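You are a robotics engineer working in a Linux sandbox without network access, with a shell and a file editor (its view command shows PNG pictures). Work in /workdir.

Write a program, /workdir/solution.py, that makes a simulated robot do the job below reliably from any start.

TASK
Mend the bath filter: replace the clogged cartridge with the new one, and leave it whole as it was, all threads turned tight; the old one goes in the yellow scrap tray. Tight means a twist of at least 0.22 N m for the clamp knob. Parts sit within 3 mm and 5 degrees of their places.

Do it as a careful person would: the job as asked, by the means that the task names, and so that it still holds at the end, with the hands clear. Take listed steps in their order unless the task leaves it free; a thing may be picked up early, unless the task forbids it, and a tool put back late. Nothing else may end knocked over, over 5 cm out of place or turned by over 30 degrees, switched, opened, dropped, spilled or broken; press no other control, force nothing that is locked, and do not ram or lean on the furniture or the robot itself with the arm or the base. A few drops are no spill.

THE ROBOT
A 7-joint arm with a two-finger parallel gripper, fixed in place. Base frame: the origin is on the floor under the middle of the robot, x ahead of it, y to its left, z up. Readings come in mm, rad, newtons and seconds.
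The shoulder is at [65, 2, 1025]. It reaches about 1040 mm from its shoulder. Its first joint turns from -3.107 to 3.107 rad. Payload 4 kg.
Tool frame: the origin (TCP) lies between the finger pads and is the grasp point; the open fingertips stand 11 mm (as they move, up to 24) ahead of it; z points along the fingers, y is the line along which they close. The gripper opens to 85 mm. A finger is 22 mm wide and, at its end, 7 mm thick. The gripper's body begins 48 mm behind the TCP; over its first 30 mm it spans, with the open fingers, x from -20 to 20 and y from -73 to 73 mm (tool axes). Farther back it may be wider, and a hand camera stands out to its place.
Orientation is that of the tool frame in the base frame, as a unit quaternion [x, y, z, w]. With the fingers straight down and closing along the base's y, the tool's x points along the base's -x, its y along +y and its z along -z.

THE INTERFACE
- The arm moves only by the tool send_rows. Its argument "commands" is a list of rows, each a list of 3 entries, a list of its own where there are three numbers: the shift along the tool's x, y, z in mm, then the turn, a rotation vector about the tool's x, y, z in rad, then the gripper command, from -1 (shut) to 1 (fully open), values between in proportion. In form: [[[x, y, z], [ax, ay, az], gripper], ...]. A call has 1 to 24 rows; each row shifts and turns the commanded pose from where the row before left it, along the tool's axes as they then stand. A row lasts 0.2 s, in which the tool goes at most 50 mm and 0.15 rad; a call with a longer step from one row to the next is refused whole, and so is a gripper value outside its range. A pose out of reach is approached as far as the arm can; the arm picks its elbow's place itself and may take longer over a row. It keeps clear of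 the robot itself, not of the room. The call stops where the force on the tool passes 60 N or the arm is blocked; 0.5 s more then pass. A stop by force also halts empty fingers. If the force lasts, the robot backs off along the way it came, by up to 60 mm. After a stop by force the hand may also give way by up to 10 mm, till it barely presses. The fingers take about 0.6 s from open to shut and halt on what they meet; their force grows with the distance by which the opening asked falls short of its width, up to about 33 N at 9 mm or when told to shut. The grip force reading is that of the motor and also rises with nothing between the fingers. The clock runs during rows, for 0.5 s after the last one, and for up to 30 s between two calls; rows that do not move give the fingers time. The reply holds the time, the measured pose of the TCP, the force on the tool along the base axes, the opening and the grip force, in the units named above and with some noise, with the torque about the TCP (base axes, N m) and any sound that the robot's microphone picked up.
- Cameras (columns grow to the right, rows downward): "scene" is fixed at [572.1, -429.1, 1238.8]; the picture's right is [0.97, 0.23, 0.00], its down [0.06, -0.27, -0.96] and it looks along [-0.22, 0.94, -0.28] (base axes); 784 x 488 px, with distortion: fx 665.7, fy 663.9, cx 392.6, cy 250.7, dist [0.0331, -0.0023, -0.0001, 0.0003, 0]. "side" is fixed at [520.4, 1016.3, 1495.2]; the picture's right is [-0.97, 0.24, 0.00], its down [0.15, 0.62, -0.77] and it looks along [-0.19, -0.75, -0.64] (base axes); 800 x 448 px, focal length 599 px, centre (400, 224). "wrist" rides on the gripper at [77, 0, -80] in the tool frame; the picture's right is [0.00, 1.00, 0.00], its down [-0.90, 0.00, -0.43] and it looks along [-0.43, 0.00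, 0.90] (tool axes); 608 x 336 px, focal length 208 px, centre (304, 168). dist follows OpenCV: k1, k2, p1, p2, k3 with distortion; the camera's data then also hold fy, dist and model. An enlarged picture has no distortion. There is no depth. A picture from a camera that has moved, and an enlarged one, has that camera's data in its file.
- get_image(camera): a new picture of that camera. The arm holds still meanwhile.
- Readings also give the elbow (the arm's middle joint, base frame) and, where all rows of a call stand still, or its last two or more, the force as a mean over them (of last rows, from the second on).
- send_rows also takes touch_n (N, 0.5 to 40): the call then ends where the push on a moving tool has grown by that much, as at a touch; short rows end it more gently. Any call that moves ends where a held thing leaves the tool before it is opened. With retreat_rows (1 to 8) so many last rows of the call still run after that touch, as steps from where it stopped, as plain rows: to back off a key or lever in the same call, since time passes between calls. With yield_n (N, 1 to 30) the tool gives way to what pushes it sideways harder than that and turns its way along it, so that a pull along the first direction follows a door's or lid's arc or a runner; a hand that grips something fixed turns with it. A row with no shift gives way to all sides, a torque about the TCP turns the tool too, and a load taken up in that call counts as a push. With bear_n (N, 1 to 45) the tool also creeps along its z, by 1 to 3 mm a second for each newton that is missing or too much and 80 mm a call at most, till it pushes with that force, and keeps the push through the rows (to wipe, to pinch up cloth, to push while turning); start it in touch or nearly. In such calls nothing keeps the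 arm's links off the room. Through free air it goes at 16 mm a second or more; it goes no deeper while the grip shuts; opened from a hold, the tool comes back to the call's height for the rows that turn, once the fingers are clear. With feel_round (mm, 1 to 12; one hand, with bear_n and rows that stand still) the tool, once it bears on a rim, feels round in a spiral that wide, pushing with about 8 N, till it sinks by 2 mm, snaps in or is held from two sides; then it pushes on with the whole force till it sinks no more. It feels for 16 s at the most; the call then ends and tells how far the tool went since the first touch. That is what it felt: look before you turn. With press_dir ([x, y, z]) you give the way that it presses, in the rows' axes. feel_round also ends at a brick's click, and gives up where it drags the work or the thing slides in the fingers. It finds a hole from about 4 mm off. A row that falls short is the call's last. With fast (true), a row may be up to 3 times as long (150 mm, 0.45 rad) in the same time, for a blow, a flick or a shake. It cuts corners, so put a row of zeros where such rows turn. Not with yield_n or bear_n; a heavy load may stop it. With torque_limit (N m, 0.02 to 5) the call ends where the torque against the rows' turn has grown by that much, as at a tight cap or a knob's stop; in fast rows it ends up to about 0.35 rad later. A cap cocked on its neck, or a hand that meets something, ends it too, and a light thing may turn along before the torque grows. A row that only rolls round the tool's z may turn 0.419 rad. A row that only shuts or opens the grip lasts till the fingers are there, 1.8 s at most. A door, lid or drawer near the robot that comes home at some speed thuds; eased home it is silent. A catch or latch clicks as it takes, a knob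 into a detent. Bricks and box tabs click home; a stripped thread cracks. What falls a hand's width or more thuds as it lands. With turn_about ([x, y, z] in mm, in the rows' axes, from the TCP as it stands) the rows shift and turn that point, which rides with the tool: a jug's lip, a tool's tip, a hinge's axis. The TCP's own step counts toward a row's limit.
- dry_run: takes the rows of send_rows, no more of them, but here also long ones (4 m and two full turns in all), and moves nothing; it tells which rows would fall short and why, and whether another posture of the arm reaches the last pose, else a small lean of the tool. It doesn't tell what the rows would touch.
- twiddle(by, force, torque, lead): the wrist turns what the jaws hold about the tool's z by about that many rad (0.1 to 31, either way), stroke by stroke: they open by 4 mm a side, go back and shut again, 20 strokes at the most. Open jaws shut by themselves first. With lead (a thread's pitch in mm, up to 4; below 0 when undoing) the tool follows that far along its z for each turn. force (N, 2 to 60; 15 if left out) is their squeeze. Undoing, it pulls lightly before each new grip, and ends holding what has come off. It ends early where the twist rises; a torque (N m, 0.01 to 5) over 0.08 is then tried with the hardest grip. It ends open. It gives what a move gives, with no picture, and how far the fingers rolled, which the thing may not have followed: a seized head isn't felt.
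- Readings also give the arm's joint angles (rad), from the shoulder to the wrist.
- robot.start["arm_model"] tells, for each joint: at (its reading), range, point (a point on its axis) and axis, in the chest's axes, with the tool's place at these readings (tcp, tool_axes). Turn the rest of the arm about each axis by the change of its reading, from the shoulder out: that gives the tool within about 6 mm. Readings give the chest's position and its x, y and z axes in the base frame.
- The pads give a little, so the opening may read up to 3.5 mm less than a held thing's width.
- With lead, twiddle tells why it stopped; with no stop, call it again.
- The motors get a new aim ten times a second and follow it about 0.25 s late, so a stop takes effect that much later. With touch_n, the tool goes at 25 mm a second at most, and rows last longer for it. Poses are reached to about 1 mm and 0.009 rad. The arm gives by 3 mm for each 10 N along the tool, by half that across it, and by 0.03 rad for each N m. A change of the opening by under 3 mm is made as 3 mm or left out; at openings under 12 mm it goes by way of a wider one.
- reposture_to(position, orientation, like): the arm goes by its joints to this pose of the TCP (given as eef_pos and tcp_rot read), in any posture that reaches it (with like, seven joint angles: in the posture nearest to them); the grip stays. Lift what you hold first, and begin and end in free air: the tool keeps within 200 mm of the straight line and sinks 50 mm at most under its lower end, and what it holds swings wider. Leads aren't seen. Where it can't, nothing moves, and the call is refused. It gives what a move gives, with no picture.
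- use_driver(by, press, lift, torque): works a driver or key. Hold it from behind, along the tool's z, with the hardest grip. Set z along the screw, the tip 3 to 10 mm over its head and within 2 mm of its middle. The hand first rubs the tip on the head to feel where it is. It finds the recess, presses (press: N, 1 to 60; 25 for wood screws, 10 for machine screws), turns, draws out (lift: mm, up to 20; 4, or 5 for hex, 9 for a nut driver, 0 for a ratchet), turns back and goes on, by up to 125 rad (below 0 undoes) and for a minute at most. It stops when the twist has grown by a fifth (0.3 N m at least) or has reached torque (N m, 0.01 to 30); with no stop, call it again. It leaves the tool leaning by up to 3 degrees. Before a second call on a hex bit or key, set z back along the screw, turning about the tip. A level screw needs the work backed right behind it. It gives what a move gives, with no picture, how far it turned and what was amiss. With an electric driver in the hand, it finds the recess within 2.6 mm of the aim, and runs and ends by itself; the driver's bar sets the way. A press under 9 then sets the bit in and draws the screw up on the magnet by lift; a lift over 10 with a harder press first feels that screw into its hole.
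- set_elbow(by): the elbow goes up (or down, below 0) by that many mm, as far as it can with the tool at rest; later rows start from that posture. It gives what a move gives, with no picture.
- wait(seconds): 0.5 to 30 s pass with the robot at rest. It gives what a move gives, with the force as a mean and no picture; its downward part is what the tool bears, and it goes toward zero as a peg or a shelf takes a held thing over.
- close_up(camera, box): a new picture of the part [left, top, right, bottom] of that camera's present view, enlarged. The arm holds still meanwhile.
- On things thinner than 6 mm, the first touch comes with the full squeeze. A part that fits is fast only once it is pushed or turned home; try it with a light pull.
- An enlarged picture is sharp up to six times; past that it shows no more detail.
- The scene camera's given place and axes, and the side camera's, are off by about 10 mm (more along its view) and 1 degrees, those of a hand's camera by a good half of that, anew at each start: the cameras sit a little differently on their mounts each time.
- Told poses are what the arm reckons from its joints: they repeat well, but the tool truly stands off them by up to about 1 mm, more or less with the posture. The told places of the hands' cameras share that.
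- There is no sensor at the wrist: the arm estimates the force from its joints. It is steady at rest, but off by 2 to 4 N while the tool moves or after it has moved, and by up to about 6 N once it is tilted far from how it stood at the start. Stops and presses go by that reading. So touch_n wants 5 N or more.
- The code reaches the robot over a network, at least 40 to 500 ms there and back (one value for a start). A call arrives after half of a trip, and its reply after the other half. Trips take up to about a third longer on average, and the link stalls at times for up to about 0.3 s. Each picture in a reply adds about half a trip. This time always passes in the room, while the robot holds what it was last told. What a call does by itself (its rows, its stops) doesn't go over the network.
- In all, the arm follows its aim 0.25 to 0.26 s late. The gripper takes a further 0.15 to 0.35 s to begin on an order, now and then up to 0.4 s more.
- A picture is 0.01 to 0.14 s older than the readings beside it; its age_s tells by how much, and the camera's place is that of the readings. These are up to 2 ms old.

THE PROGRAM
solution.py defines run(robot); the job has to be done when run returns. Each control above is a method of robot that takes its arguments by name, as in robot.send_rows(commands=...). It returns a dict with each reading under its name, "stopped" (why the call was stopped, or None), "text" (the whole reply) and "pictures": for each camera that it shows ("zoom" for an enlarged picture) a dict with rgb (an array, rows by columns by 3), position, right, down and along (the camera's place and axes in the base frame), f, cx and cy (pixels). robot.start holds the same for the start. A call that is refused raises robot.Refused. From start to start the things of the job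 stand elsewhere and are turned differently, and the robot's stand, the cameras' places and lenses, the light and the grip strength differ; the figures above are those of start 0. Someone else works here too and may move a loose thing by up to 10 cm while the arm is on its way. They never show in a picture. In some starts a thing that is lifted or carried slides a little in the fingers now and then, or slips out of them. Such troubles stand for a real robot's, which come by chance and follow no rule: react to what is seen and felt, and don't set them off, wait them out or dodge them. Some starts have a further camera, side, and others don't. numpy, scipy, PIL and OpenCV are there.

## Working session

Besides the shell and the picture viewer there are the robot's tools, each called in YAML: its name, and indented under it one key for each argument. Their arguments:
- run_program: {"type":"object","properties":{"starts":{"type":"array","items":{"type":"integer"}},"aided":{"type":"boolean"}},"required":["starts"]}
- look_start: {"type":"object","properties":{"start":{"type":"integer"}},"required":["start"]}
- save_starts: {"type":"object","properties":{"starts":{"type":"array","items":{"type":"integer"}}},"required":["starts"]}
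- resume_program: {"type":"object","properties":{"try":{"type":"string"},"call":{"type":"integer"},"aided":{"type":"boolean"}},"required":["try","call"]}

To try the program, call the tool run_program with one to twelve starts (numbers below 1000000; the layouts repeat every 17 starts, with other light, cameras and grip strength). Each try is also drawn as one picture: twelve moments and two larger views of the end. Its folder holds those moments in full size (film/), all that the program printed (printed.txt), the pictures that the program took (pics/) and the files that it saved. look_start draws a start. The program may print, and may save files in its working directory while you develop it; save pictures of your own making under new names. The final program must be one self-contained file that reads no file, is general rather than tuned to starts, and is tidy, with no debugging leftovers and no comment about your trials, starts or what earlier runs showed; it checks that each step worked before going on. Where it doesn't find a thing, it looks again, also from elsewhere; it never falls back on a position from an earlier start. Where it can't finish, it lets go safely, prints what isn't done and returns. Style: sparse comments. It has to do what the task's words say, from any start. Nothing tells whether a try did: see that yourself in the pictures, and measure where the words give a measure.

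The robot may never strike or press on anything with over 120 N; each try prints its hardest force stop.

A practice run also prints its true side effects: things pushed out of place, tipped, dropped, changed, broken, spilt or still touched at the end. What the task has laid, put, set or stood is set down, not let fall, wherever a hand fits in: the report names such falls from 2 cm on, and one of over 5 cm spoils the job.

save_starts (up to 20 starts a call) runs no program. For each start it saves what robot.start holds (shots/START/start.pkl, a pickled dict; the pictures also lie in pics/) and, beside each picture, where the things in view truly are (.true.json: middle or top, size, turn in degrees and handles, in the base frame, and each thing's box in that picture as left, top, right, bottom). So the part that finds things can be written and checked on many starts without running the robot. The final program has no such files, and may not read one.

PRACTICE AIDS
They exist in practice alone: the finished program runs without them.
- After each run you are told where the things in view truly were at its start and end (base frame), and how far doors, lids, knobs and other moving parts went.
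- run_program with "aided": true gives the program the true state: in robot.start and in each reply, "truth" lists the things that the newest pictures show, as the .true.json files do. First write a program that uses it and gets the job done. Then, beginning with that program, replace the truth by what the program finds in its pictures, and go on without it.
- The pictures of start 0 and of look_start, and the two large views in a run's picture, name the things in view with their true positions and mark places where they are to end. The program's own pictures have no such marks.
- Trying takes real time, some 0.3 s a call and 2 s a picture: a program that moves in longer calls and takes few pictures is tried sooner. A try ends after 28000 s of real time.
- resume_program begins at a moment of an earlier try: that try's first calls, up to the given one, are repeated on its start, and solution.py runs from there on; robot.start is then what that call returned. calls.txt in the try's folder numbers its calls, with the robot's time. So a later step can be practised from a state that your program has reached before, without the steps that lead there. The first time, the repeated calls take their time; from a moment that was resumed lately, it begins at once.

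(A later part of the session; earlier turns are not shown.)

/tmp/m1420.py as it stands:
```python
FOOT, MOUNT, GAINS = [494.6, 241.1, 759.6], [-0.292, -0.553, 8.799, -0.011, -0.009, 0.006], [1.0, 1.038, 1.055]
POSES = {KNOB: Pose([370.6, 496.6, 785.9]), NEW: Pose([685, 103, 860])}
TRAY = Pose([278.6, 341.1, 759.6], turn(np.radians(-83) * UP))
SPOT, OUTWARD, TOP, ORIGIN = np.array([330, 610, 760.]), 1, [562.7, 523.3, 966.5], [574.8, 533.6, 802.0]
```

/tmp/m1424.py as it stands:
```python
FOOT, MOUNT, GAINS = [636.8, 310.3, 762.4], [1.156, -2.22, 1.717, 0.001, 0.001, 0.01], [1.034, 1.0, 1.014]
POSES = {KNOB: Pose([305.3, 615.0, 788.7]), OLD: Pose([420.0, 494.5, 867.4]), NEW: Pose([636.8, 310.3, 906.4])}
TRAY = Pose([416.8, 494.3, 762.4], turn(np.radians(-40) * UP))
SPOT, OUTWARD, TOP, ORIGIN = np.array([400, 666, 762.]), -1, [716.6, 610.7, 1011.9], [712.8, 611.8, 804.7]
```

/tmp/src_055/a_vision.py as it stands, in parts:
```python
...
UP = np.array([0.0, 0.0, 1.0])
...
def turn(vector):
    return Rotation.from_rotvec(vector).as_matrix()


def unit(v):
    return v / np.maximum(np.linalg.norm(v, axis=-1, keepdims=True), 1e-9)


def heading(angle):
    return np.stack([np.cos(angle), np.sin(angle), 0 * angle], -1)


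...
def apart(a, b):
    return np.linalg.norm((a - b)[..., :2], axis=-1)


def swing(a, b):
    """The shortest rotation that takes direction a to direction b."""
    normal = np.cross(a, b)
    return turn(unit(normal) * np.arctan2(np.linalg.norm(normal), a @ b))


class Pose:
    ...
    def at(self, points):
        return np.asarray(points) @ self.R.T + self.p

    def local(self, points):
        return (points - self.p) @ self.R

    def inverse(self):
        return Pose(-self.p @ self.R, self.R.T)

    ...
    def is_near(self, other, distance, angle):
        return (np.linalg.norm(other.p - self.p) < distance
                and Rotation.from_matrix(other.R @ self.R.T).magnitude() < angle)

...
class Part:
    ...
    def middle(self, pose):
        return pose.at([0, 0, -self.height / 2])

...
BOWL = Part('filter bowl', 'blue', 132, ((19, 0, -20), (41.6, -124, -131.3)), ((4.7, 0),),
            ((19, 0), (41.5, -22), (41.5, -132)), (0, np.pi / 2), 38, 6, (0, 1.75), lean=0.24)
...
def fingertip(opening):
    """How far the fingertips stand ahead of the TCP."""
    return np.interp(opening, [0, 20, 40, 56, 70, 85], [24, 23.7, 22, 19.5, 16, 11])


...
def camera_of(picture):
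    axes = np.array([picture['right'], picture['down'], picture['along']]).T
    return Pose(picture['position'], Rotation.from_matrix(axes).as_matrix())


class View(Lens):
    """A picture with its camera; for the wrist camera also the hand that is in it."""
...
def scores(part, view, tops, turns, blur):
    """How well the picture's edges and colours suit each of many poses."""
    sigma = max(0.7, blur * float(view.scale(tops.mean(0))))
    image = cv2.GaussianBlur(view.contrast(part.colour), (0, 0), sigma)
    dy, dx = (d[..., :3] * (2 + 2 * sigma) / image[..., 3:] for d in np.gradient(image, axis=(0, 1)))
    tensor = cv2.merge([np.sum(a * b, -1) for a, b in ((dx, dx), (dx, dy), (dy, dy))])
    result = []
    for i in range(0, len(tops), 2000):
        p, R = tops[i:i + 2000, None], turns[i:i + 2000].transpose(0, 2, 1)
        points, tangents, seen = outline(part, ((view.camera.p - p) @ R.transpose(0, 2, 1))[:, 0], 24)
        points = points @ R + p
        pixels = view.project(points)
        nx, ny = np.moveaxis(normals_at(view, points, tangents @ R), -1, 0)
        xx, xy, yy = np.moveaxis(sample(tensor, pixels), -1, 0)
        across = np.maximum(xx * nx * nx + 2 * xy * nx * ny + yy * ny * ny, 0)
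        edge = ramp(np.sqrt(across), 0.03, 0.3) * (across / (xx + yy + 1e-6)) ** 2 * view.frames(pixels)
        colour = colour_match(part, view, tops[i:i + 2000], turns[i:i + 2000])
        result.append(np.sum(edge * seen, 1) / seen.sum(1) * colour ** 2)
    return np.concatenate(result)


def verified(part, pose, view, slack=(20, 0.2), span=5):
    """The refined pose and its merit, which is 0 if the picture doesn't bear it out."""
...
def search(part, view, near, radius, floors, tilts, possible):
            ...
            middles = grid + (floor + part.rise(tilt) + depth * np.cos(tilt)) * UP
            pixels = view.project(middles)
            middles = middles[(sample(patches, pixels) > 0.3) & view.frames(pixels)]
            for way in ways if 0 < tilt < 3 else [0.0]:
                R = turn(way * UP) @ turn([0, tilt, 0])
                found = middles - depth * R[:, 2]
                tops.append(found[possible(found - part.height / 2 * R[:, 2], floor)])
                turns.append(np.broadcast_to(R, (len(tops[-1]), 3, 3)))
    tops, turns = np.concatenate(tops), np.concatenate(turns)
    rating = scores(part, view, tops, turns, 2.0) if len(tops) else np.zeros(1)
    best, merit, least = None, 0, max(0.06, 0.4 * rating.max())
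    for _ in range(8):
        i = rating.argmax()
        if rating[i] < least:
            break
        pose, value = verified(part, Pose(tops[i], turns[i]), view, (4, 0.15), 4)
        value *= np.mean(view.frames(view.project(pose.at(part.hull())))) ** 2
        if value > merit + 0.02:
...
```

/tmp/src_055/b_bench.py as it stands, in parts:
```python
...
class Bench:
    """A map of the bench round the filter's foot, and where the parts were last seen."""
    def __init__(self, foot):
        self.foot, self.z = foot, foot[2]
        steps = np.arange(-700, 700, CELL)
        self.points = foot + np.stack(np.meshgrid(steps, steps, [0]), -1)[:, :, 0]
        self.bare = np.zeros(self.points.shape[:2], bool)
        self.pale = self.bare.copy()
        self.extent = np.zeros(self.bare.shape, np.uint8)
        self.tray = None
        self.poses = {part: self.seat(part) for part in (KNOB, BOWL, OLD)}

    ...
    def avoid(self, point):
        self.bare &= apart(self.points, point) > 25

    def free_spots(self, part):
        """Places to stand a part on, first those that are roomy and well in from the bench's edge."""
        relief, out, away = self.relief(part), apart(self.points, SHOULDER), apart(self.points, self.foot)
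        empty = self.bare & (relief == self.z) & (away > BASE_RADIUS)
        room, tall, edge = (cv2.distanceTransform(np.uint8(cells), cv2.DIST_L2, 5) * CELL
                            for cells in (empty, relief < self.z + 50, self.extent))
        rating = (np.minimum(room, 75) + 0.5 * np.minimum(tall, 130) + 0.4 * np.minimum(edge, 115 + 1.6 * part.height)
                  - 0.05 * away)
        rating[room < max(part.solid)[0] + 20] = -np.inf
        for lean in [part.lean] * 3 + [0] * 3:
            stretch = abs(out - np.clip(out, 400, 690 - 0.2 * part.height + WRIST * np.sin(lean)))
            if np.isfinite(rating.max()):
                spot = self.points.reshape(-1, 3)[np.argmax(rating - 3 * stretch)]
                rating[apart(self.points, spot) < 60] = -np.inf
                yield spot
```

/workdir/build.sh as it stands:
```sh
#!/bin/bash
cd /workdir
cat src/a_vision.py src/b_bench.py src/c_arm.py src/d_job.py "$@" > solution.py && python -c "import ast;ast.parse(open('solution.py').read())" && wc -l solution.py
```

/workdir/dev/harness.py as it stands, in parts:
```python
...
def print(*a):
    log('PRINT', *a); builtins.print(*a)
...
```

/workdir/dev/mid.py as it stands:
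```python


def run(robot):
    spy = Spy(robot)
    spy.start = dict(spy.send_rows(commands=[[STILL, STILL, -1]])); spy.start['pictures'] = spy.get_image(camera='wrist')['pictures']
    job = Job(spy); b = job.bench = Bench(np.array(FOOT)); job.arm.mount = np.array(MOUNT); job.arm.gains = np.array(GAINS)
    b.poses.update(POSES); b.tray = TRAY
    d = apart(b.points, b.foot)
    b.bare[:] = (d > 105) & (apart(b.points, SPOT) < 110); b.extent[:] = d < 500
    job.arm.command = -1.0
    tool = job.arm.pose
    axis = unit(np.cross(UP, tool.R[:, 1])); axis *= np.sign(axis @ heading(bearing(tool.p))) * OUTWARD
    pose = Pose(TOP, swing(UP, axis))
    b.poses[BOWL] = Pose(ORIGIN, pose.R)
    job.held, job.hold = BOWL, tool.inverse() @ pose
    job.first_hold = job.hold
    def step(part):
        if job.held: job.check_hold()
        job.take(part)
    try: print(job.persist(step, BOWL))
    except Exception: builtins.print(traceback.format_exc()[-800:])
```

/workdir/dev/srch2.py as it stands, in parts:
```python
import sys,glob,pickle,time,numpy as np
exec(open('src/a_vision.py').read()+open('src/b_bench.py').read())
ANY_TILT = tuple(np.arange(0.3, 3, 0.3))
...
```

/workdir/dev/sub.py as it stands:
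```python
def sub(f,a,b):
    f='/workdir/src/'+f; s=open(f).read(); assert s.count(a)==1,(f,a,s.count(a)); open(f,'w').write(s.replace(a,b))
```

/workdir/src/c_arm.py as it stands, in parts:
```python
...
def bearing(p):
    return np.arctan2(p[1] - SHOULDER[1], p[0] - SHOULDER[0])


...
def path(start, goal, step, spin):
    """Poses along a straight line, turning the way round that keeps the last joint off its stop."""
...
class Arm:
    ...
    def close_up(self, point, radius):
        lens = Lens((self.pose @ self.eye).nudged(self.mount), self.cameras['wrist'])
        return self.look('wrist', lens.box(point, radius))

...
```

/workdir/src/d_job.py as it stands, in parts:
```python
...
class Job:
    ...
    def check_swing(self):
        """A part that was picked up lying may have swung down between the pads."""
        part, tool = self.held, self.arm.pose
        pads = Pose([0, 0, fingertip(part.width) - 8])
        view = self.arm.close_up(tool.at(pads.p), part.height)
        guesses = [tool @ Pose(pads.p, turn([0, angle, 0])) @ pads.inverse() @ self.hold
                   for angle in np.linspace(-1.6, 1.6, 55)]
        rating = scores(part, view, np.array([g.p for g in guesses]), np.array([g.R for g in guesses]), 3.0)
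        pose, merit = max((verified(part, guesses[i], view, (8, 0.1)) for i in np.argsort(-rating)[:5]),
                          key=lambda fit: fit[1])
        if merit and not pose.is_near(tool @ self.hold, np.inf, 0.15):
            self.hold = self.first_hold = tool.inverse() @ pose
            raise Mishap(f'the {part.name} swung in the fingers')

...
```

View /tmp/m.png

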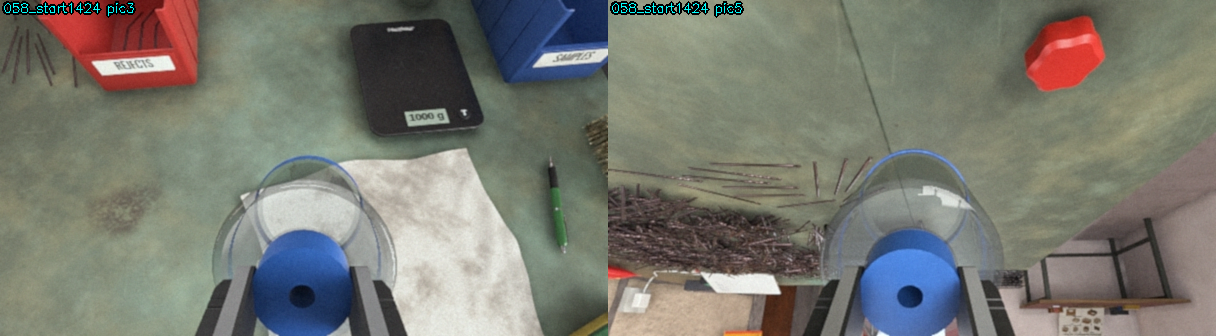

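```bash
cd /workdir; ls runs/058_start1424/pics | head -12; cat > /tmp/sw.py <<'E'
import json, glob, sys, numpy as np
from PIL import Image
exec(open('src/a_vision.py').read()); exec(open('src/b_bench.py').read()); exec(open('src/c_arm.py').read())
exec(open('/tmp/m1424.py').read())
def load(f):
    d = json.load(open(f)); d['rgb'] = np.array(Image.open(f.replace('.json', '.png')).convert('RGB')); return d
fs = sorted(glob.glob('runs/058_start1424/pics/*.json'))
fs = [f for f in fs if 'true' not in f]
print(fs[:6])
eye = Pose([77, 0, -80], Rotation.from_matrix(np.array([[0,1,0],[-0.9,0,-0.43],[-0.43,0,0.9]]).T).as_matrix())
pic = load(fs[int(sys.argv[1])])
tool = camera_of(pic) @ eye.inverse()
print(tool.p)
view = View(pic, np.array(MOUNT), np.array(GAINS), tool, 36.4)
axis = unit(np.cross(UP, tool.R[:, 1])); axis *= np.sign(axis @ heading(bearing(tool.p))) * OUTWARD
hold = tool.inverse() @ Pose(TOP, swing(UP, axis))
pads = Pose([0, 0, fingertip(38) - 8])
angles = np.linspace(-1.6, 1.6, 55)
G = [tool @ Pose(pads.p, turn([0, a, 0])) @ pads.inverse() @ hold for a in angles]
rating = scores(BOWL, view, np.array([g.p for g in G]), np.array([g.R for g in G]), 3.0)
for a, g, r in zip(angles, G, rating):
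    if abs(a) > 0.4:
        p, m = verified(BOWL, g, view, (8, 0.1)); p2, m2 = verified(BOWL, g, view, (12, 0.1), 10)
        print(f'{a:.2f} tilt {np.degrees(g.tilt):.0f} r {r:.2f} m {m:.2f} m2 {m2:.2f}', np.round(BOWL.middle(g)), np.round(BOWL.middle(p2)), np.round(tool.local(p2.p)))
E
python /tmp/sw.py 2
```

```text
565_zoom.json
565_zoom.png
567_wrist.json
567_wrist.png
568_zoom.json
568_zoom.png
569_zoom.json
569_zoom.png
578_zoom.json
578_zoom.png
579_zoom.json
579_zoom.png
['runs/058_start1424/pics/565_zoom.json', 'runs/058_start1424/pics/567_wrist.json', 'runs/058_start1424/pics/568_zoom.json', 'runs/058_start1424/pics/569_zoom.json', 'runs/058_start1424/pics/578_zoom.json', 'runs/058_start1424/pics/579_zoom.json']
[ 709.00140159  605.93496376 1038.84593175]
-1.60 tilt 2 r 0.16 m 0.00 m2 0.00 [703. 599. 965.] [707. 597. 966.] [-9.  1.  1.]
-1.54 tilt 2 r 0.17 m 0.00 m2 0.00 [706. 602. 964.] [706. 603. 965.] [-9.  1.  1.]
-1.48 tilt 5 r 0.18 m 0.00 m2 0.00 [709. 604. 963.] [709. 600. 965.] [-9.  1.  2.]
-1.42 tilt 9 r 0.17 m 0.00 m2 0.00 [712. 607. 962.] [720. 614. 966.] [-11.   2.   2.]
-1.36 tilt 12 r 0.25 m 0.00 m2 0.00 [715. 609. 962.] [720. 613. 966.] [-10.   3.   3.]
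-1.30 tilt 15 r 0.35 m 0.00 m2 0.00 [718. 612. 962.] [720. 614. 966.] [-10.   1.   3.]
-1.24 tilt 19 r 0.33 m 0.00 m2 0.00 [721. 614. 962.] [720. 614. 966.] [-10.   1.   3.]
-1.19 tilt 22 r 0.29 m 0.00 m2 0.00 [724. 617. 963.] [720. 614. 966.] [-10.   1.   3.]
-1.13 tilt 25 r 0.21 m 0.00 m2 0.00 [728. 619. 963.] [720. 614. 966.] [-11.   2.   3.]
-1.07 tilt 29 r 0.19 m 0.00 m2 0.00 [731. 621. 964.] [733. 621. 978.] [-6.  2. -1.]
-1.01 tilt 32 r 0.24 m 0.00 m2 0.00 [734. 624. 965.] [734. 626. 978.] [-7. -0.  1.]
-0.95 tilt 36 r 0.33 m 0.00 m2 0.00 [736. 626. 966.] [735. 625. 976.] [-9.  1.  3.]
-0.89 tilt 39 r 0.26 m 0.00 m2 0.00 [739. 628. 968.] [743. 630. 975.] [-11.   0.   9.]
-0.83 tilt 42 r 0.24 m 0.00 m2 0.00 [742. 631. 970.] [743. 630. 978.] [-10.   1.   7.]
-0.77 tilt 46 r 0.24 m 0.00 m2 0.00 [745. 633. 972.] [747. 633. 966.] [-18.   1.  18.]
-0.71 tilt 49 r 0.21 m 0.00 m2 0.00 [747. 635. 974.] [748. 633. 966.] [-18.   1.  19.]
-0.65 tilt 53 r 0.20 m 0.00 m2 0.00 [750. 637. 976.] [751. 635. 959.] [-21.   2.  26.]
-0.59 tilt 56 r 0.20 m 0.00 m2 0.00 [752. 639. 979.] [748. 641. 988.] [-6. -0.  7.]
-0.53 tilt 59 r 0.21 m 0.00 m2 0.00 [754. 641. 981.] [754. 641. 990.] [-9. -1. 11.]
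-0.47 tilt 63 r 0.24 m 0.00 m2 0.00 [757. 642. 984.] [757. 647. 997.] [-7.  0. 12.]
-0.41 tilt 66 r 0.29 m 0.00 m2 0.00 [759. 644. 987.] [757. 647. 999.] [-5.  0. 11.]
0.41 tilt 114 r 0.27 m 0.00 m2 0.00 [ 769.  653. 1039.] [ 771.  654. 1034.] [-7. -0. 30.]
0.47 tilt 117 r 0.26 m 0.00 m2 0.00 [ 768.  653. 1043.] [ 773.  651. 1041.] [-6. -1. 33.]
0.53 tilt 121 r 0.25 m 0.00 m2 0.00 [ 768.  652. 1047.] [ 772.  651. 1043.] [-5. -1. 33.]
0.59 tilt 124 r 0.21 m 0.00 m2 0.00 [ 767.  651. 1051.] [ 770.  651. 1048.] [-5. -0. 32.]
0.65 tilt 127 r 0.14 m 0.00 m2 0.00 [ 766.  650. 1055.] [ 770.  650. 1048.] [-6. -1. 35.]
0.71 tilt 131 r 0.14 m 0.00 m2 0.00 [ 764.  649. 1058.] [ 768.  647. 1058.] [-2. -0. 36.]
0.77 tilt 134 r 0.14 m 0.00 m2 0.00 [ 763.  648. 1062.] [ 767.  647. 1062.] [-0. -0. 35.]
0.83 tilt 138 r 0.14 m 0.00 m2 0.00 [ 761.  647. 1065.] [ 769.  646. 1057.] [-3. -1. 38.]
0.89 tilt 141 r 0.15 m 0.00 m2 0.00 [ 760.  646. 1068.] [ 763.  646. 1065.] [-1.  0. 36.]
0.95 tilt 144 r 0.15 m 0.00 m2 0.00 [ 758.  644. 1072.] [ 763.  643. 1066.] [-1.  0. 34.]
1.01 tilt 148 r 0.16 m 0.00 m2 0.00 [ 756.  643. 1075.] [ 757.  645. 1061.] [-6.  1. 40.]
1.07 tilt 151 r 0.17 m 0.00 m2 0.00 [ 753.  641. 1077.] [ 756.  642. 1061.] [-7.  0. 40.]
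1.13 tilt 155 r 0.14 m 0.00 m2 0.00 [ 751.  639. 1080.] [ 754.  637. 1069.] [-4. -0. 37.]
1.19 tilt 158 r 0.13 m 0.00 m2 0.00 [ 749.  637. 1083.] [ 753.  635. 1073.] [-1.  0. 36.]
1.24 tilt 161 r 0.13 m 0.00 m2 0.00 [ 746.  635. 1085.] [ 745.  632. 1072.] [-4. -1. 40.]
1.30 tilt 165 r 0.12 m 0.00 m2 0.00 [ 743.  633. 1087.] [ 741.  634. 1074.] [-2. -0. 39.]
1.36 tilt 168 r 0.11 m 0.00 m2 0.00 [ 741.  631. 1089.] [ 741.  634. 1075.] [-2. -1. 39.]
1.42 tilt 171 r 0.10 m 0.00 m2 0.00 [ 738.  629. 1090.] [ 740.  629. 1075.] [-2. -1. 39.]
1.48 tilt 175 r 0.13 m 0.00 m2 0.00 [ 735.  626. 1092.] [ 736.  629. 1085.] [ 4. -1. 33.]
1.54 tilt 178 r 0.14 m 0.00 m2 0.00 [ 732.  624. 1093.] [ 736.  627. 1102.] [15. -1. 19.]
1.60 tilt 178 r 0.17 m 0.00 m2 0.00 [ 729.  622. 1094.] [ 729.  625. 1101.] [17.  1. 23.]
```

```bash
cd /workdir; python - <<'E'
import sys; sys.path.insert(0,'dev')
from sub import sub
sub('a_vision.py', "np.sum(edge * seen, 1) / seen.sum(1) * colour ** 2", "np.sum(edge * seen, 1) / np.maximum(seen.sum(1), 1) * colour ** 2")
sub('a_vision.py', """    tops, turns = np.concatenate(tops), np.concatenate(turns)
    rating = scores""", """    return best_fit(part, view, np.concatenate(tops), np.concatenate(turns))


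def best_fit(part, view, tops, turns):
    \"\"\"Of many poses, the one that the picture bears out best (or None), refined, and its merit.\"\"\"
    rating = scores""")
s = open('src/d_job.py').read()
a, b = s.index("        part, tool = self.held, self.arm.pose\n        pads = Pose"), s.index("        if merit and not pose.is_near(tool @ self.hold")
s = s[:a] + """        part, tool, span = self.held, self.arm.pose, np.arange(-9, 10, 3)
        pads = tool.at([[x, 0, fingertip(part.width) - 8 + z] for x in span for z in span])
        turns = tool.R @ turn(np.outer(np.linspace(-1.6, 1.6, 65), [0, 1, 0])) @ self.hold.R
        tops = np.concatenate([pads + part.grip * R[:, 2] for R in turns])
        pose, merit = best_fit(part, self.arm.close_up(tool.p, part.height), tops, np.repeat(turns, len(pads), 0))
""" + s[b:]
open('src/d_job.py', 'w').write(s)
E
cat > /tmp/sw2.py <<'E'
exec(open('/tmp/sw.py').read().split("pads = Pose")[0].replace("int(sys.argv[1])", "3"))
import time
for k in (2, 3, 4, 5, 6, 7, 8, 9):
    pic = load(fs[k]); tool = camera_of(pic) @ eye.inverse(); view = View(pic, np.array(MOUNT), np.array(GAINS), tool, 36.4)
    part, span = BOWL, np.arange(-9, 10, 3); t = time.time()
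    pads = tool.at([[x, 0, fingertip(part.width) - 8 + z] for x in span for z in span])
    turns = tool.R @ turn(np.outer(np.linspace(-1.6, 1.6, 65), [0, 1, 0])) @ hold.R
    tops = np.concatenate([pads + part.grip * R[:, 2] for R in turns])
    pose, merit = best_fit(part, view, tops, np.repeat(turns, len(pads), 0))
    print(k, merit, pose and (np.round(part.middle(pose)), np.degrees(pose.tilt), np.round(tool.local(pose.p))), time.time() - t)
E
python /tmp/sw2.py
```

```text
['runs/058_start1424/pics/565_zoom.json', 'runs/058_start1424/pics/567_wrist.json', 'runs/058_start1424/pics/568_zoom.json', 'runs/058_start1424/pics/569_zoom.json', 'runs/058_start1424/pics/578_zoom.json', 'runs/058_start1424/pics/579_zoom.json']
[ 708.65096544  605.92531363 1040.24925341]
2 0.3012893870472908 (array([725., 620., 964.]), np.float64(9.811245358208739), array([ 0., -1., 13.])) 0.24819636344909668
3 0.5581397414207458 (array([726., 620., 967.]), np.float64(8.484106157036058), array([ 3., -0., 15.])) 0.21731972694396973
4 0.6594162458254967 (array([367., 689., 888.]), np.float64(51.8621478554785), array([ 2., -1., 11.])) 0.22531986236572266
5 0.7899441719055176 (array([367., 689., 888.]), np.float64(51.4839495029475), array([ 2., -1., 11.])) 0.2133643627166748
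6 0.6623861995744116 (array([367., 690., 865.]), np.float64(52.23404692899296), array([ 3., -1., 11.])) 0.21760249137878418
7 0.7795237302780151 (array([367., 690., 865.]), np.float64(51.831187880734895), array([ 2., -1., 11.])) 0.21442675590515137
8 0.6268171616542486 (array([367., 688., 847.]), np.float64(52.08589019653711), array([ 2., -1., 11.])) 0.22246670722961426
9 0.7696754336357117 (array([367., 689., 847.]), np.float64(51.719055681139636), array([ 2., -1., 11.])) 0.21686959266662598
```

```bash
cd /workdir; python - <<'E'
import sys; sys.path.insert(0,'dev')
from sub import sub
sub('d_job.py', "if merit and not pose.is_near(tool @ self.hold", "if merit > 0.6 and not pose.is_near(tool @ self.hold")
E
./build.sh dev/harness.py dev/mid.py /tmp/m1424.py
```

```text
1527 solution.py
```

resume_program:
  try: "056_start1424"
  call: 515
  aided: true

```text
start 1424: the program ran to its end; ended at 701 s after 37 calls; force stops 0; side effects: bf bowl is still touched; picture: runs/059_start1424/film.png
truly, at the start (base frame, mm): new cartridge middle [785.0, 202.0, 810.0], turned 177.0 degrees; filter bowl middle [636.0, 311.0, 862.0], turned -45.0 degrees; clamp knob middle [636.0, 311.0, 941.0], turned -45.0 degrees; clogged cartridge middle [636.0, 311.0, 854.0], turned -45.0 degrees; yellow scrap tray top [418.0, 492.0, 764.0], turned -40.0 degrees; yellow scrap tray middle [418.0, 492.0, 777.0], turned -40.0 degrees; filter base middle [636.0, 311.0, 850.0], turned -45.0 degrees
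truly, at the end (base frame, mm): new cartridge middle [636.0, 312.0, 854.0], turned -170.0 degrees; filter bowl middle [363.0, 689.0, 1047.0], turned 129.0 degrees; clamp knob middle [305.0, 616.0, 773.0], turned -96.0 degrees; clogged cartridge middle [414.0, 492.0, 814.0], turned -20.0 degrees; yellow scrap tray top [411.0, 487.0, 764.0], turned -43.0 degrees; yellow scrap tray middle [411.0, 487.0, 777.0], turned -43.0 degrees; steel strip middle [311.0, 871.0, 761.0], turned 102.0 degrees; steel strip middle [325.0, 890.0, 761.0], turned 109.0 degrees; steel strip middle [417.0, 921.0, 761.0], turned 37.0 degrees; steel strip middle [345.0, 917.0, 761.0], turned 115.0 degrees; steel strip middle [290.0, 905.0, 761.0], turned 94.0 degrees
Mishap: the filter bowl swung in the fingers.
Mishap: the hand has no room for the filter bowl.
Mishap: the hand has no room for the filter bowl.
Mishap: the hand has no room for the filter bowl.
Mishap: the hand has no room for the filter bowl.
Mishap: the hand has no room for the filter bowl.
Mishap: the hand has no room for the filter bowl.
Mishap: the hand has no room for the filter bowl.
Mishap: the hand has no room for the filter bowl.
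Mishap: the hand has no room for the filter bowl.
False
```

```bash
cd /workdir; cut -c1-200 runs/059_start1424/log.txt | head -90; ./build.sh dev/harness.py dev/mid.py /tmp/m1420.py
```

```text
BASE ([636.0, 311.0, 850.0], -45.0)
   #1 send 1  t 667.7 [708.3, 606.0, 1040.6] F [-2.2, 0.0, -1.7] -0.19 o 36.4 30.8 j [0.8, 1.0, 0.2, 0.6, -0.1, 0.8, -0.1] e 1256 
   #2 pic1 {'camera': 'wrist'}
   #3 pic2 {'camera': 'wrist', 'box': [96, 23, 509, 251]}
   #4 pic3 {'camera': 'wrist', 'box': [3, 6, 598, 336]}
 -> check_hold filter bowl P[716.6, 610.7, 1011.9]/90.0 ERR [21.2, 15.9, 32.9] tilt 35 yaw -140.0 m0.55c1.00 m0.61c1.00 m0.51c1.00
take filter bowl
park
carry ([384.8, 666.3, 762.4] [444.8, 650.3, 762.4]) 35 (P[0.0, 0.0, 132.0]/0.0 P[-51.2, -41.6, 41.5]/90.0) 0.00
   #5 dry every row is in reach
   #6 send 3  t 670.2 [627.7, 576.4, 1039.7] F [0.2, -0.3, -3.6] 0.07 o 36.4 31.2 j [0.9, 1.0, 0.4, 0.4, -0.1, 1.3, -0.4] e 1249 
   #7 send 3  t 671.6 [537.2, 527.7, 1041.4] F [-1.7, 1.7, -4.0] 0.01 o 36.4 30.7 j [1.0, 0.9, 0.4, 0.4, -0.1, 1.6, -0.7] e 1270 
   #8 send 3  t 672.9 [461.8, 503.7, 1040.4] F [-0.1, 0.8, -4.8] 0.04 o 36.4 30.7 j [1.0, 0.9, 0.3, 0.4, -0.2, 1.8, -0.9] e 1272 
   #9 send 3  t 674.9 [410.4, 517.8, 1040.0] F [1.3, 1.7, -3.3] 0.09 o 36.4 30.6 j [0.9, 0.9, 0.2, 0.4, -0.4, 1.9, -1.2] e 1275 
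   #10 send 3  t 676.9 [390.1, 570.4, 1041.7] F [-0.7, 1.1, -2.9] -0.19 o 36.4 30.8 j [0.8, 1.0, 0.1, 0.4, -0.6, 1.8, -1.5] e 1254 
   #11 send 3  t 678.3 [403.6, 643.7, 1040.7] F [0.7, 0.1, -4.9] -0.23 o 36.4 30.8 j [0.8, 1.0, 0.0, 0.5, -0.8, 1.5, -1.7] e 1242 
   #12 send 6 {'touch_n': 12} t 683.0 [403.5, 645.4, 938.6] F [0.1, 1.8, -1.8] 0.04 o 36.4 31.2 j [0.8, 1.1, 0.0, 0.7, -0.8, 1.4, -1.5] e 1225 
 -> carry filter bowl P[384.8, 666.3, 894.4]/0.0 ERR [20.8, -24.7, -60.6] tilt 55 yaw 130.0
   #13 pic4 {'camera': 'wrist', 'box': [96, 23, 509, 251]}
   #14 pic5 {'camera': 'wrist', 'box': [3, 6, 598, 336]}
 -> check_hold filter bowl P[384.4, 666.9, 929.2]/0.1 ERR [20.4, -25.1, -26.8] tilt 55 yaw 130.0 m0.00c1.00 m0.57c1.00 m0.64c1.00
   #15 send 1  t 684.6 [404.6, 644.9, 938.7] F [-0.1, 1.4, -1.8] -0.04 o 36.4 30.8 j [0.8, 1.1, 0.0, 0.7, -0.8, 1.4, -1.5] e 1225 
   #16 send 1  t 685.5 [403.6, 644.0, 939.1] F [-0.4, 1.9, -1.8] -0.08 o 36.4 31.8 j [0.8, 1.1, 0.0, 0.7, -0.8, 1.4, -1.5] e 1228 
   #17 send 2 {'touch_n': 8} t 687.2 [403.5, 644.8, 915.6] F [-0.7, 2.4, -2.2] 0.04 o 36.4 30.7 j [0.8, 1.1, 0.0, 0.7, -0.8, 1.3, -1.4] e 1219 
   #18 pic6 {'camera': 'wrist', 'box': [96, 23, 509, 251]}
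   #19 pic7 {'camera': 'wrist', 'box': [3, 6, 598, 336]}
 !! check_hold the filter bowl swung in the fingers
 !! park the filter bowl swung in the fingers
 !! take the filter bowl swung in the fingers
PRINT Mishap: the filter bowl swung in the fingers.
recover filter bowl
   #20 send 2  t 689.0 [403.6, 645.1, 940.4] F [-0.2, 2.7, -3.1] -0.09 o 36.4 30.6 j [0.8, 1.1, 0.0, 0.7, -0.8, 1.4, -1.5] e 1226 
   #21 pic8 {'camera': 'wrist', 'box': [117, 80, 487, 284]}
 -> check_hold filter bowl P[400.7, 649.1, 930.9]/54.1 ERR [1.3, -1.8, 1.2] tilt 55 yaw 129.0 m0.83c1.00 m0.00c1.00 m0.00c0.79
take filter bowl
park
carry () 35 (P[0.0, 0.0, 132.0]/0.0) 0.00
 !! carry the hand has no room for the filter bowl
 !! park the hand has no room for the filter bowl
 !! take the hand has no room for the filter bowl
PRINT Mishap: the hand has no room for the filter bowl.
recover filter bowl
   #22 send 2  t 690.5 [404.0, 645.4, 965.1] F [-0.7, 1.4, -2.7] -0.16 o 36.4 31.3 j [0.8, 1.1, 0.0, 0.6, -0.8, 1.4, -1.5] e 1231 
   #23 pic9 {'camera': 'wrist', 'box': [119, 81, 488, 285]}
 -> check_hold filter bowl P[401.3, 649.2, 955.6]/54.1 ERR [1.8, -1.8, 0.9] tilt 55 yaw 129.0 m0.84c1.00 m0.00c1.00 m0.00c0.81
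take filter bowl
park
carry () 35 (P[0.0, 0.0, 132.0]/0.0) 0.00
 !! carry the hand has no room for the filter bowl
 !! park the hand has no room for the filter bowl
 !! take the hand has no room for the filter bowl
PRINT Mishap: the hand has no room for the filter bowl.
recover filter bowl
   #24 send 2  t 691.9 [403.5, 644.5, 990.3] F [-1.0, 1.0, -4.7] -0.23 o 36.4 30.9 j [0.8, 1.0, 0.0, 0.6, -0.8, 1.5, -1.6] e 1236 
   #25 pic10 {'camera': 'wrist', 'box': [118, 80, 489, 285]}
 -> check_hold filter bowl P[400.6, 648.8, 980.7]/54.1 ERR [1.2, -2.2, 0.9] tilt 55 yaw 129.0 m0.84c1.00 m0.00c1.00 m0.00c0.71
take filter bowl
park
carry () 35 (P[0.0, 0.0, 132.0]/0.0) 0.00
 !! carry the hand has no room for the filter bowl
 !! park the hand has no room for the filter bowl
 !! take the hand has no room for the filter bowl
PRINT Mishap: the hand has no room for the filter bowl.
recover filter bowl
   #26 send 2  t 693.3 [403.9, 644.6, 1015.1] F [-1.4, 1.6, -4.0] -0.15 o 36.4 30.6 j [0.8, 1.0, 0.0, 0.5, -0.8, 1.5, -1.6] e 1236 
   #27 pic11 {'camera': 'wrist', 'box': [119, 81, 488, 285]}
 -> check_hold filter bowl P[401.0, 648.5, 1005.2]/54.1 ERR [1.5, -1.4, 0.5] tilt 55 yaw 129.0 m0.83c1.00 m0.00c1.00 m0.00c0.85
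take filter bowl
park
carry () 35 (P[0.0, 0.0, 132.0]/0.0) 0.00
 !! carry the hand has no room for the filter bowl
 !! park the hand has no room for the filter bowl
 !! take the hand has no room for the filter bowl
PRINT Mishap: the hand has no room for the filter bowl.
recover filter bowl
   #28 send 2  t 694.8 [403.9, 644.6, 1040.2] F [0.0, 1.6, -3.7] -0.07 o 36.4 30.6 j [0.8, 1.1, 0.0, 0.4, -0.8, 1.6, -1.7] e 1234 
   #29 pic12 {'camera': 'wrist', 'box': [119, 80, 488, 285]}
 -> check_hold filter bowl P[401.0, 648.8, 1030.3]/54.1 ERR [1.6, -2.2, 0.5] tilt 55 yaw 129.0 m0.82c1.00 m0.00c1.00 m0.00c0.57
take filter bowl
park
carry () 35 (P[0.0, 0.0, 132.0]/0.0) 0.00
 !! carry the hand has no room for the filter bowl
 !! park the hand has no room for the filter bowl
 !! take the hand has no room for the filter bowl
PRINT Mishap: the hand has no room for the filter bowl.
recover filter bowl
   #30 send 2  t 696.4 [404.2, 644.6, 1065.1] F [-0.6, 1.6, -3.0] -0.15 o 36.4 30.8 j [0.8, 1.1, 0.0, 0.3, -0.8, 1.7, -1.8] e 1225 
   #31 pic13 {'camera': 'wrist', 'box': [119, 80, 488, 284]}
 -> check_hold filter bowl P[401.0, 648.8, 1055.7]/54.0 ERR [1.7, -2.1, 1.0] tilt 55 yaw 129.0 m0.84c1.00 m0.00c1.00 m0.00c0.67
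take filter bowl
1527 solution.py
```

resume_program:
  try: "055_start1420"
  call: 227
  aided: true

```text
start 1420: the program ran to its end; ended at 378 s after 53 calls; force stops 0; side effects: bf bowl is still touched; picture: runs/060_start1420/film.png
truly, at the start (base frame, mm): new cartridge middle [685.0, 103.0, 810.0], turned -43.0 degrees; filter bowl middle [495.0, 241.0, 862.0], turned -45.0 degrees; clamp knob middle [495.0, 241.0, 941.0], turned -45.0 degrees; clogged cartridge middle [495.0, 241.0, 854.0], turned -45.0 degrees; yellow scrap tray top [282.0, 344.0, 764.0], turned -83.0 degrees; yellow scrap tray middle [282.0, 344.0, 777.0], turned -83.0 degrees; filter base middle [495.0, 241.0, 850.0], turned -45.0 degrees
truly, at the end (base frame, mm): new cartridge middle [685.0, 103.0, 810.0], turned -43.0 degrees; filter bowl middle [318.0, 567.0, 850.0], turned -6.0 degrees; clamp knob middle [371.0, 496.0, 773.0], turned -106.0 degrees; clogged cartridge middle [495.0, 241.0, 854.0], turned -45.0 degrees; yellow scrap tray top [282.0, 344.0, 764.0], turned -83.0 degrees; yellow scrap tray middle [282.0, 344.0, 777.0], turned -83.0 degrees; steel strip middle [170.0, 801.0, 761.0], turned 102.0 degrees; steel strip middle [183.0, 819.0, 761.0], turned 109.0 degrees; steel strip middle [275.0, 850.0, 761.0], turned 37.0 degrees; steel strip middle [203.0, 846.0, 761.0], turned 115.0 degrees; steel strip middle [148.0, 834.0, 761.0], turned 94.0 degrees; steel strip middle [288.0, 889.0, 761.0], turned 23.0 degrees; steel strip middle [132.0, 857.0, 761.0], turned 81.0 degrees; steel strip middle [293.0, 914.0, 761.0], turned 27.0 degrees; steel strip middle [254.0, 912.0, 761.0], turned 39.0 degrees; filter base middle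 [495.0, 241.0, 850.0], turned -45.0 degrees
Mishap: the filter bowl swung in the fingers.
True
```

```bash
cd /workdir; cut -c1-260 runs/060_start1420/log.txt | head -70
```

```text
BASE ([495.0, 241.0, 850.0], -45.0)
   #1 send 1  t 310.7 [561.3, 521.4, 985.5] F [0.6, -1.9, -2.2] 0.09 o 37.6 28.5 j [0.8, 1.0, -0.0, 0.4, 0.1, 1.5, -0.2] e 1245 
   #2 pic1 {'camera': 'wrist'}
   #3 pic2 {'camera': 'wrist', 'box': [61, 65, 550, 336]}
 -> check_hold filter bowl P[562.8, 523.0, 966.6]/91.8 ERR [-0.5, 1.5, -1.4] tilt 91 yaw -56.0 m0.84c0.99 m0.54c1.00 m0.00c0.82
take filter bowl
park
carry ([358.6, 589.1, 759.6] [298.6, 589.1, 759.6] [334.6, 645.1, 759.6]) 35 (P[0.0, 0.0, 132.0]/0.0 P[53.8, 38.2, 41.5]/90.0) 0.00
   #4 dry every row is in reach
   #5 send 7  t 313.5 [359.9, 651.0, 983.9] F [0.8, -0.9, -2.1] 0.12 o 36.0 25.1 j [1.0, 1.0, -0.2, 0.5, 0.1, 1.4, 0.4] e 1264 
   #6 send 7 {'touch_n': 12} t 319.4 [360.3, 651.6, 856.5] F [0.2, -1.0, 1.3] 0.02 o 36.0 24.9 j [1.0, 1.0, -0.2, 0.8, 0.1, 1.1, 0.4] e 1241 
 -> carry filter bowl P[359.7, 655.1, 801.1]/90.0 ERR [-1.4, -2.9, -18.9] tilt 71 yaw 6.0
   #7 pic3 {'camera': 'wrist', 'box': [57, 61, 553, 336]}
   #8 pic4 {'camera': 'wrist', 'box': [9, 6, 604, 336]}
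 !! check_hold the filter bowl swung in the fingers
 !! park the filter bowl swung in the fingers
 !! take the filter bowl swung in the fingers
PRINT Mishap: the filter bowl swung in the fingers.
recover filter bowl
   #9 send 2  t 321.2 [359.6, 652.3, 881.9] F [-0.4, -1.4, -2.2] -0.04 o 36.0 25.0 j [1.0, 1.0, -0.2, 0.8, 0.1, 1.2, 0.4] e 1249 
   #10 pic5 {'camera': 'wrist', 'box': [87, 94, 523, 336]}
 -> check_hold filter bowl P[359.2, 656.0, 865.5]/70.8 ERR [-0.6, 0.7, -0.3] tilt 70 yaw 6.0 m0.88c0.99 m0.86c0.99 m0.00c1.00
take filter bowl
park
carry ([318.6, 569.1, 759.6]) 35 (P[0.0, 0.0, 132.0]/0.0 P[53.8, 38.2, 41.5]/90.0) 0.00
   #11 dry every row is in reach
   #12 send 2  t 322.8 [360.1, 652.2, 942.5] F [0.1, -0.5, -3.0] -0.01 o 36.0 24.4 j [1.0, 1.0, -0.2, 0.7, 0.1, 1.3, 0.4] e 1259 
secure
   #13 pic6 {'camera': 'wrist', 'box': [87, 94, 524, 336]}
 -> check_hold filter bowl P[359.6, 655.8, 926.7]/70.8 ERR [-1.2, 0.5, 0.0] tilt 70 yaw 6.0 m0.85c0.99 m0.85c0.99 m0.00c1.00
   #14 send 3  t 324.8 [345.8, 622.3, 943.2] F [-0.3, -0.2, -1.9] 0.05 o 36.0 24.9 j [0.9, 0.7, -0.3, 1.4, 0.0, 0.5, 0.4] e 1354 
   #15 send 3  t 326.3 [331.8, 592.9, 943.3] F [-2.4, 2.3, -1.5] -0.32 o 36.0 24.2 j [0.7, 0.6, -0.5, 1.9, -0.0, -0.3, 0.4] e 1366 
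   #16 send 3  t 327.9 [316.5, 563.2, 943.8] F [-0.6, 3.3, 0.0] -0.19 o 36.0 24.9 j [0.7, 0.8, -0.5, 2.3, 0.0, -1.2, 0.4] e 1307 
   #17 send 1  t 328.8 [312.6, 553.7, 944.4] F [-2.5, 1.0, 0.8] -0.19 o 36.0 25.0 j [0.7, 1.0, -0.5, 2.3, 0.0, -1.5, 0.4] e 1268 
   #18 send 1 {'touch_n': 12} t 330.1 [311.8, 553.2, 927.3] F [-1.4, 2.1, 1.0] -0.05 o 36.0 24.5 j [0.8, 1.0, -0.5, 2.3, 0.1, -1.5, 0.4] e 1246 
 -> carry filter bowl P[318.6, 569.1, 891.6]/0.0 ERR [-0.4, 1.1, -33.4] tilt 1 yaw -6.0
   #19 pic7 {'camera': 'wrist', 'box': [86, 93, 525, 336]}
 -> check_hold filter bowl P[317.9, 568.5, 925.3]/0.8 ERR [-0.7, 1.3, 0.3] tilt 1 yaw -6.0 m0.88c0.99 m0.69c0.99 m0.00c0.91
   #20 send 1  t 331.3 [312.6, 553.9, 927.9] F [-1.4, 3.1, 1.8] -0.3 o 36.0 24.7 j [0.8, 1.0, -0.5, 2.3, 0.0, -1.5, 0.4] e 1254 
   #21 send 1  t 332.1 [312.4, 553.4, 927.6] F [-1.4, 3.5, 1.1] -0.38 o 36.0 24.9 j [0.8, 1.0, -0.5, 2.3, 0.0, -1.5, 0.4] e 1250 
   #22 send 2 {'touch_n': 8} t 333.7 [312.0, 554.0, 905.1] F [-1.4, 2.4, -0.3] -0.12 o 36.0 24.9 j [0.8, 1.1, -0.5, 2.3, 0.1, -1.6, 0.4] e 1227 
   #23 pic8 {'camera': 'wrist', 'box': [87, 95, 523, 336]}
 -> check_hold filter bowl P[317.7, 569.4, 902.8]/0.4 ERR [-0.5, 1.8, 0.8] tilt 0 yaw -6.0 m0.84c1.00 m0.84c1.00 m0.00c0.99
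   #24 send 1  t 334.9 [313.1, 553.9, 906.9] F [-1.7, 1.2, -0.2] -0.32 o 36.0 24.5 j [0.8, 1.1, -0.5, 2.3, 0.1, -1.5, 0.4] e 1233 
   #25 send 1  t 335.7 [312.4, 553.8, 906.3] F [-1.4, 1.9, -0.1] -0.21 o 36.0 24.6 j [0.8, 1.1, -0.5, 2.3, 0.1, -1.6, 0.4] e 1227 
touch_down P[318.6, 569.1, 891.6]/0.0 5
   #26 send 1 {'touch_n': 6} t 337.3 [312.6, 554.1, 894.9] F [-0.1, 0.7, 1.5] 0.01 o 36.0 24.5 j [0.8, 1.1, -0.5, 2.3, 0.1, -1.6, 0.4] e 1214 stopped in row 1: the force on the tool changed by as much as was aske
   #27 pic9 {'camera': 'wrist', 'box': [87, 95, 523, 336]}
 -> check_hold filter bowl P[318.8, 569.5, 892.5]/0.1 ERR [-0.3, 2.6, 0.5] tilt 0 yaw -6.0 m0.89c1.00 m0.89c1.00 m0.00c0.88
 -> touch_down filter bowl True 
release
   #28 send 1  t 339.1 [312.7, 554.0, 895.0] F [-0.1, 0.4, 2.4] 0.03 o 57.6 0.0 j [0.8, 1.1, -0.5, 2.3, 0.1, -1.6, 0.4] e 1218 
   #29 send 3  t 340.4 [312.9, 553.4, 934.9] F [-0.5, 1.8, 2.0] -0.3 o 57.6 0.0 j [0.7, 1.0, -0.5, 2.3, 0.0, -1.5, 0.4] e 1263 
   #30 pic10 {'camera': 'wrist', 'box': [116, 127, 493, 336]}
 -> inspect filter bowl P[318.6, 568.6, 892.5]/0.5 ERR [-0.9, 1.9, 0.5] tilt 0 yaw -5.0 m0.89c1.00 m0.00c0.88 m0.85c1.00
   #31 send 1  t 341.5 [312.5, 553.5, 959.2] F [-1.1, 2.1, 2.1] -0.15 o 57.6 0.1 j [0.7, 0.9, -0.5, 2.3, 0.0, -1.4, 0.4] e 1289 
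   #32 send 3  t 342.9 [353.3, 462.5, 1005.6] F [0.5, 1.2, 1.6] 0.15 o 57.6 0.1 j [0.4, 0.5, -0.8, 2.4, -0.4, -0.8, 0.5] e 1401 
   #33 send 3  t 345.9 [392.2, 371.9, 1052.1] F [0.6, 2.7, 0.4] 0.01 o 57.6 0.0 j [-0.3, 0.6, -1.7, 2.2, -1.5, -0.8, 1.7] e 1381 
   #34 send 3  t 347.5 [432.4, 281.5, 1098.7] F [-0.1, 0.4, -0.3] 0.16 o 57.6 0.1 j [-0.5, 0.7, -1.9, 1.8, -2.1, -1.2, 2.2] e 1363 
   #35 send 2  t 348.6 [459.2, 220.7, 1129.3] F [1.5, 0.7, 1.2] 0.1 o 57.6 0.1 j [-0.5, 0.7, -1.8, 1.6, -2.2, -1.5, 2.4] e 1358 
   #36 send 1  t 349.5 [459.3, 222.2, 1129.3] F [0.6, 0.6, -0.1] 0.08 o 57.6 0.0 j [-0.5, 0.7, -1.8, 1.5, -2.2, -1.5, 2.4] e 1360 
   #37 repo 0 {'position': [459.6486860997127, 221.64734833901608, 1129.6]} t 362.5 [459.1, 221.8, 1129.6] F [0.4, 0.6, 0.1] 0.04 o 57.6 0.1 j [0.3, 0.1, -0.3, 1.6, 0.0, 1.1, -0.0] e 1443 
   #38 send 1  t 363.4 [460.0, 221.4, 1129.6] F [1.3, 0.1, -0.2] 0.17 o 57.6 0.0 j [0.3, 0.1, -0.3, 1.6, 0.0, 1.1, -0.0] e 1444 
approach filter bowl
   #39 dry every row is in reach
   #40 send 11  t 366.5 [319.3, 566.3, 959.6] F [0.6, -0.7, -0.4] -0.02 o 57.6 0.0 j [0.9, 0.7, -0.4, 1.2, 0.3, 1.0, -0.2] e 1351 
   #41 send 2 {'touch_n': 12} t 368.2 [316.9, 565.1, 932.9] F [1.9, -0.1, 0.0] 0.15 o 57.6 0.0 j [0.9, 0.7, -0.4, 1.3, 0.3, 1.0, -0.2] e 1347 
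   #42 pic11 {'camera': 'wrist', 'box': [144, 86, 468, 265]}
 -> inspect filter bowl P[318.9, 567.9, 891.3]/0.2 ERR [0.1, 0.7, -0.7] tilt 0 yaw -5.0 m0.00c0.88 m0.85c1.00 m0.80c1.00
   #43 send 1  t 369.4 [318.1, 565.0, 932.2] F [0.7, 0.0, 0.3] -0.03 o 57.6 0.0 j [0.9, 0.7, -0.4, 1.3, 0.3, 1.0, -0.2] e 1345 
```

```bash
cd /workdir; python - <<'E'
import sys; sys.path.insert(0,'dev')
from sub import sub
sub('b_bench.py', "        self.pale = self.bare.copy()\n", "        self.pale, self.shunned = self.bare.copy(), self.bare.copy()\n")
sub('b_bench.py', "        self.bare &= apart(self.points, point) > 25\n", "        self.shunned |= apart(self.points, point) < 80\n")
sub('b_bench.py', "                  - 0.05 * away)\n", "                  - 0.05 * away - 200 * self.shunned)\n")
E
cat >> /tmp/m1420.py <<'E'
def _fs(self, part):
    self.bare[:] = apart(self.points, self.foot) > 105
    return [np.array(p) for p in ([338.58, 589.1, 759.59], [290.58, 625.1, 759.59], [254.58, 673.1, 759.59])]
Bench.free_spots = _fs
E
./build.sh dev/harness.py dev/mid.py /tmp/m1420.py
```

```text
1531 solution.py
```

resume_program:
  try: "055_start1420"
  call: 227
  aided: true

```text
start 1420: the program ran to its end; ended at 376 s after 44 calls; force stops 0; side effects: bf bowl is still touched; picture: runs/061_start1420/film.png
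truly, at the start (base frame, mm): new cartridge middle [685.0, 103.0, 810.0], turned -43.0 degrees; filter bowl middle [495.0, 241.0, 862.0], turned -45.0 degrees; clamp knob middle [495.0, 241.0, 941.0], turned -45.0 degrees; clogged cartridge middle [495.0, 241.0, 854.0], turned -45.0 degrees; yellow scrap tray top [282.0, 344.0, 764.0], turned -83.0 degrees; yellow scrap tray middle [282.0, 344.0, 777.0], turned -83.0 degrees; filter base middle [495.0, 241.0, 850.0], turned -45.0 degrees
truly, at the end (base frame, mm): new cartridge middle [685.0, 103.0, 810.0], turned -43.0 degrees; filter bowl middle [340.0, 587.0, 851.0], turned -23.0 degrees; clamp knob middle [371.0, 496.0, 773.0], turned -106.0 degrees; clogged cartridge middle [495.0, 241.0, 854.0], turned -45.0 degrees; yellow scrap tray top [282.0, 344.0, 764.0], turned -83.0 degrees; yellow scrap tray middle [282.0, 344.0, 777.0], turned -83.0 degrees; steel strip middle [275.0, 850.0, 761.0], turned 37.0 degrees; steel strip middle [170.0, 801.0, 761.0], turned 102.0 degrees; steel strip middle [183.0, 819.0, 761.0], turned 109.0 degrees; steel strip middle [203.0, 846.0, 761.0], turned 115.0 degrees; steel strip middle [288.0, 889.0, 761.0], turned 23.0 degrees; steel strip middle [148.0, 834.0, 761.0], turned 94.0 degrees; steel strip middle [293.0, 914.0, 761.0], turned 27.0 degrees; steel strip middle [254.0, 912.0, 761.0], turned 39.0 degrees; steel strip middle [132.0, 857.0, 761.0], turned 81.0 degrees; stained cotton rag middle [677.0, 484.0, 763.0], its own corners [[432.0, 456.0, 767.0], [691.0, 256.0, 764.0], [900.0, 506.0, 765.0], [642.0, 706.0, 763.0]], 100% lying open
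True
```

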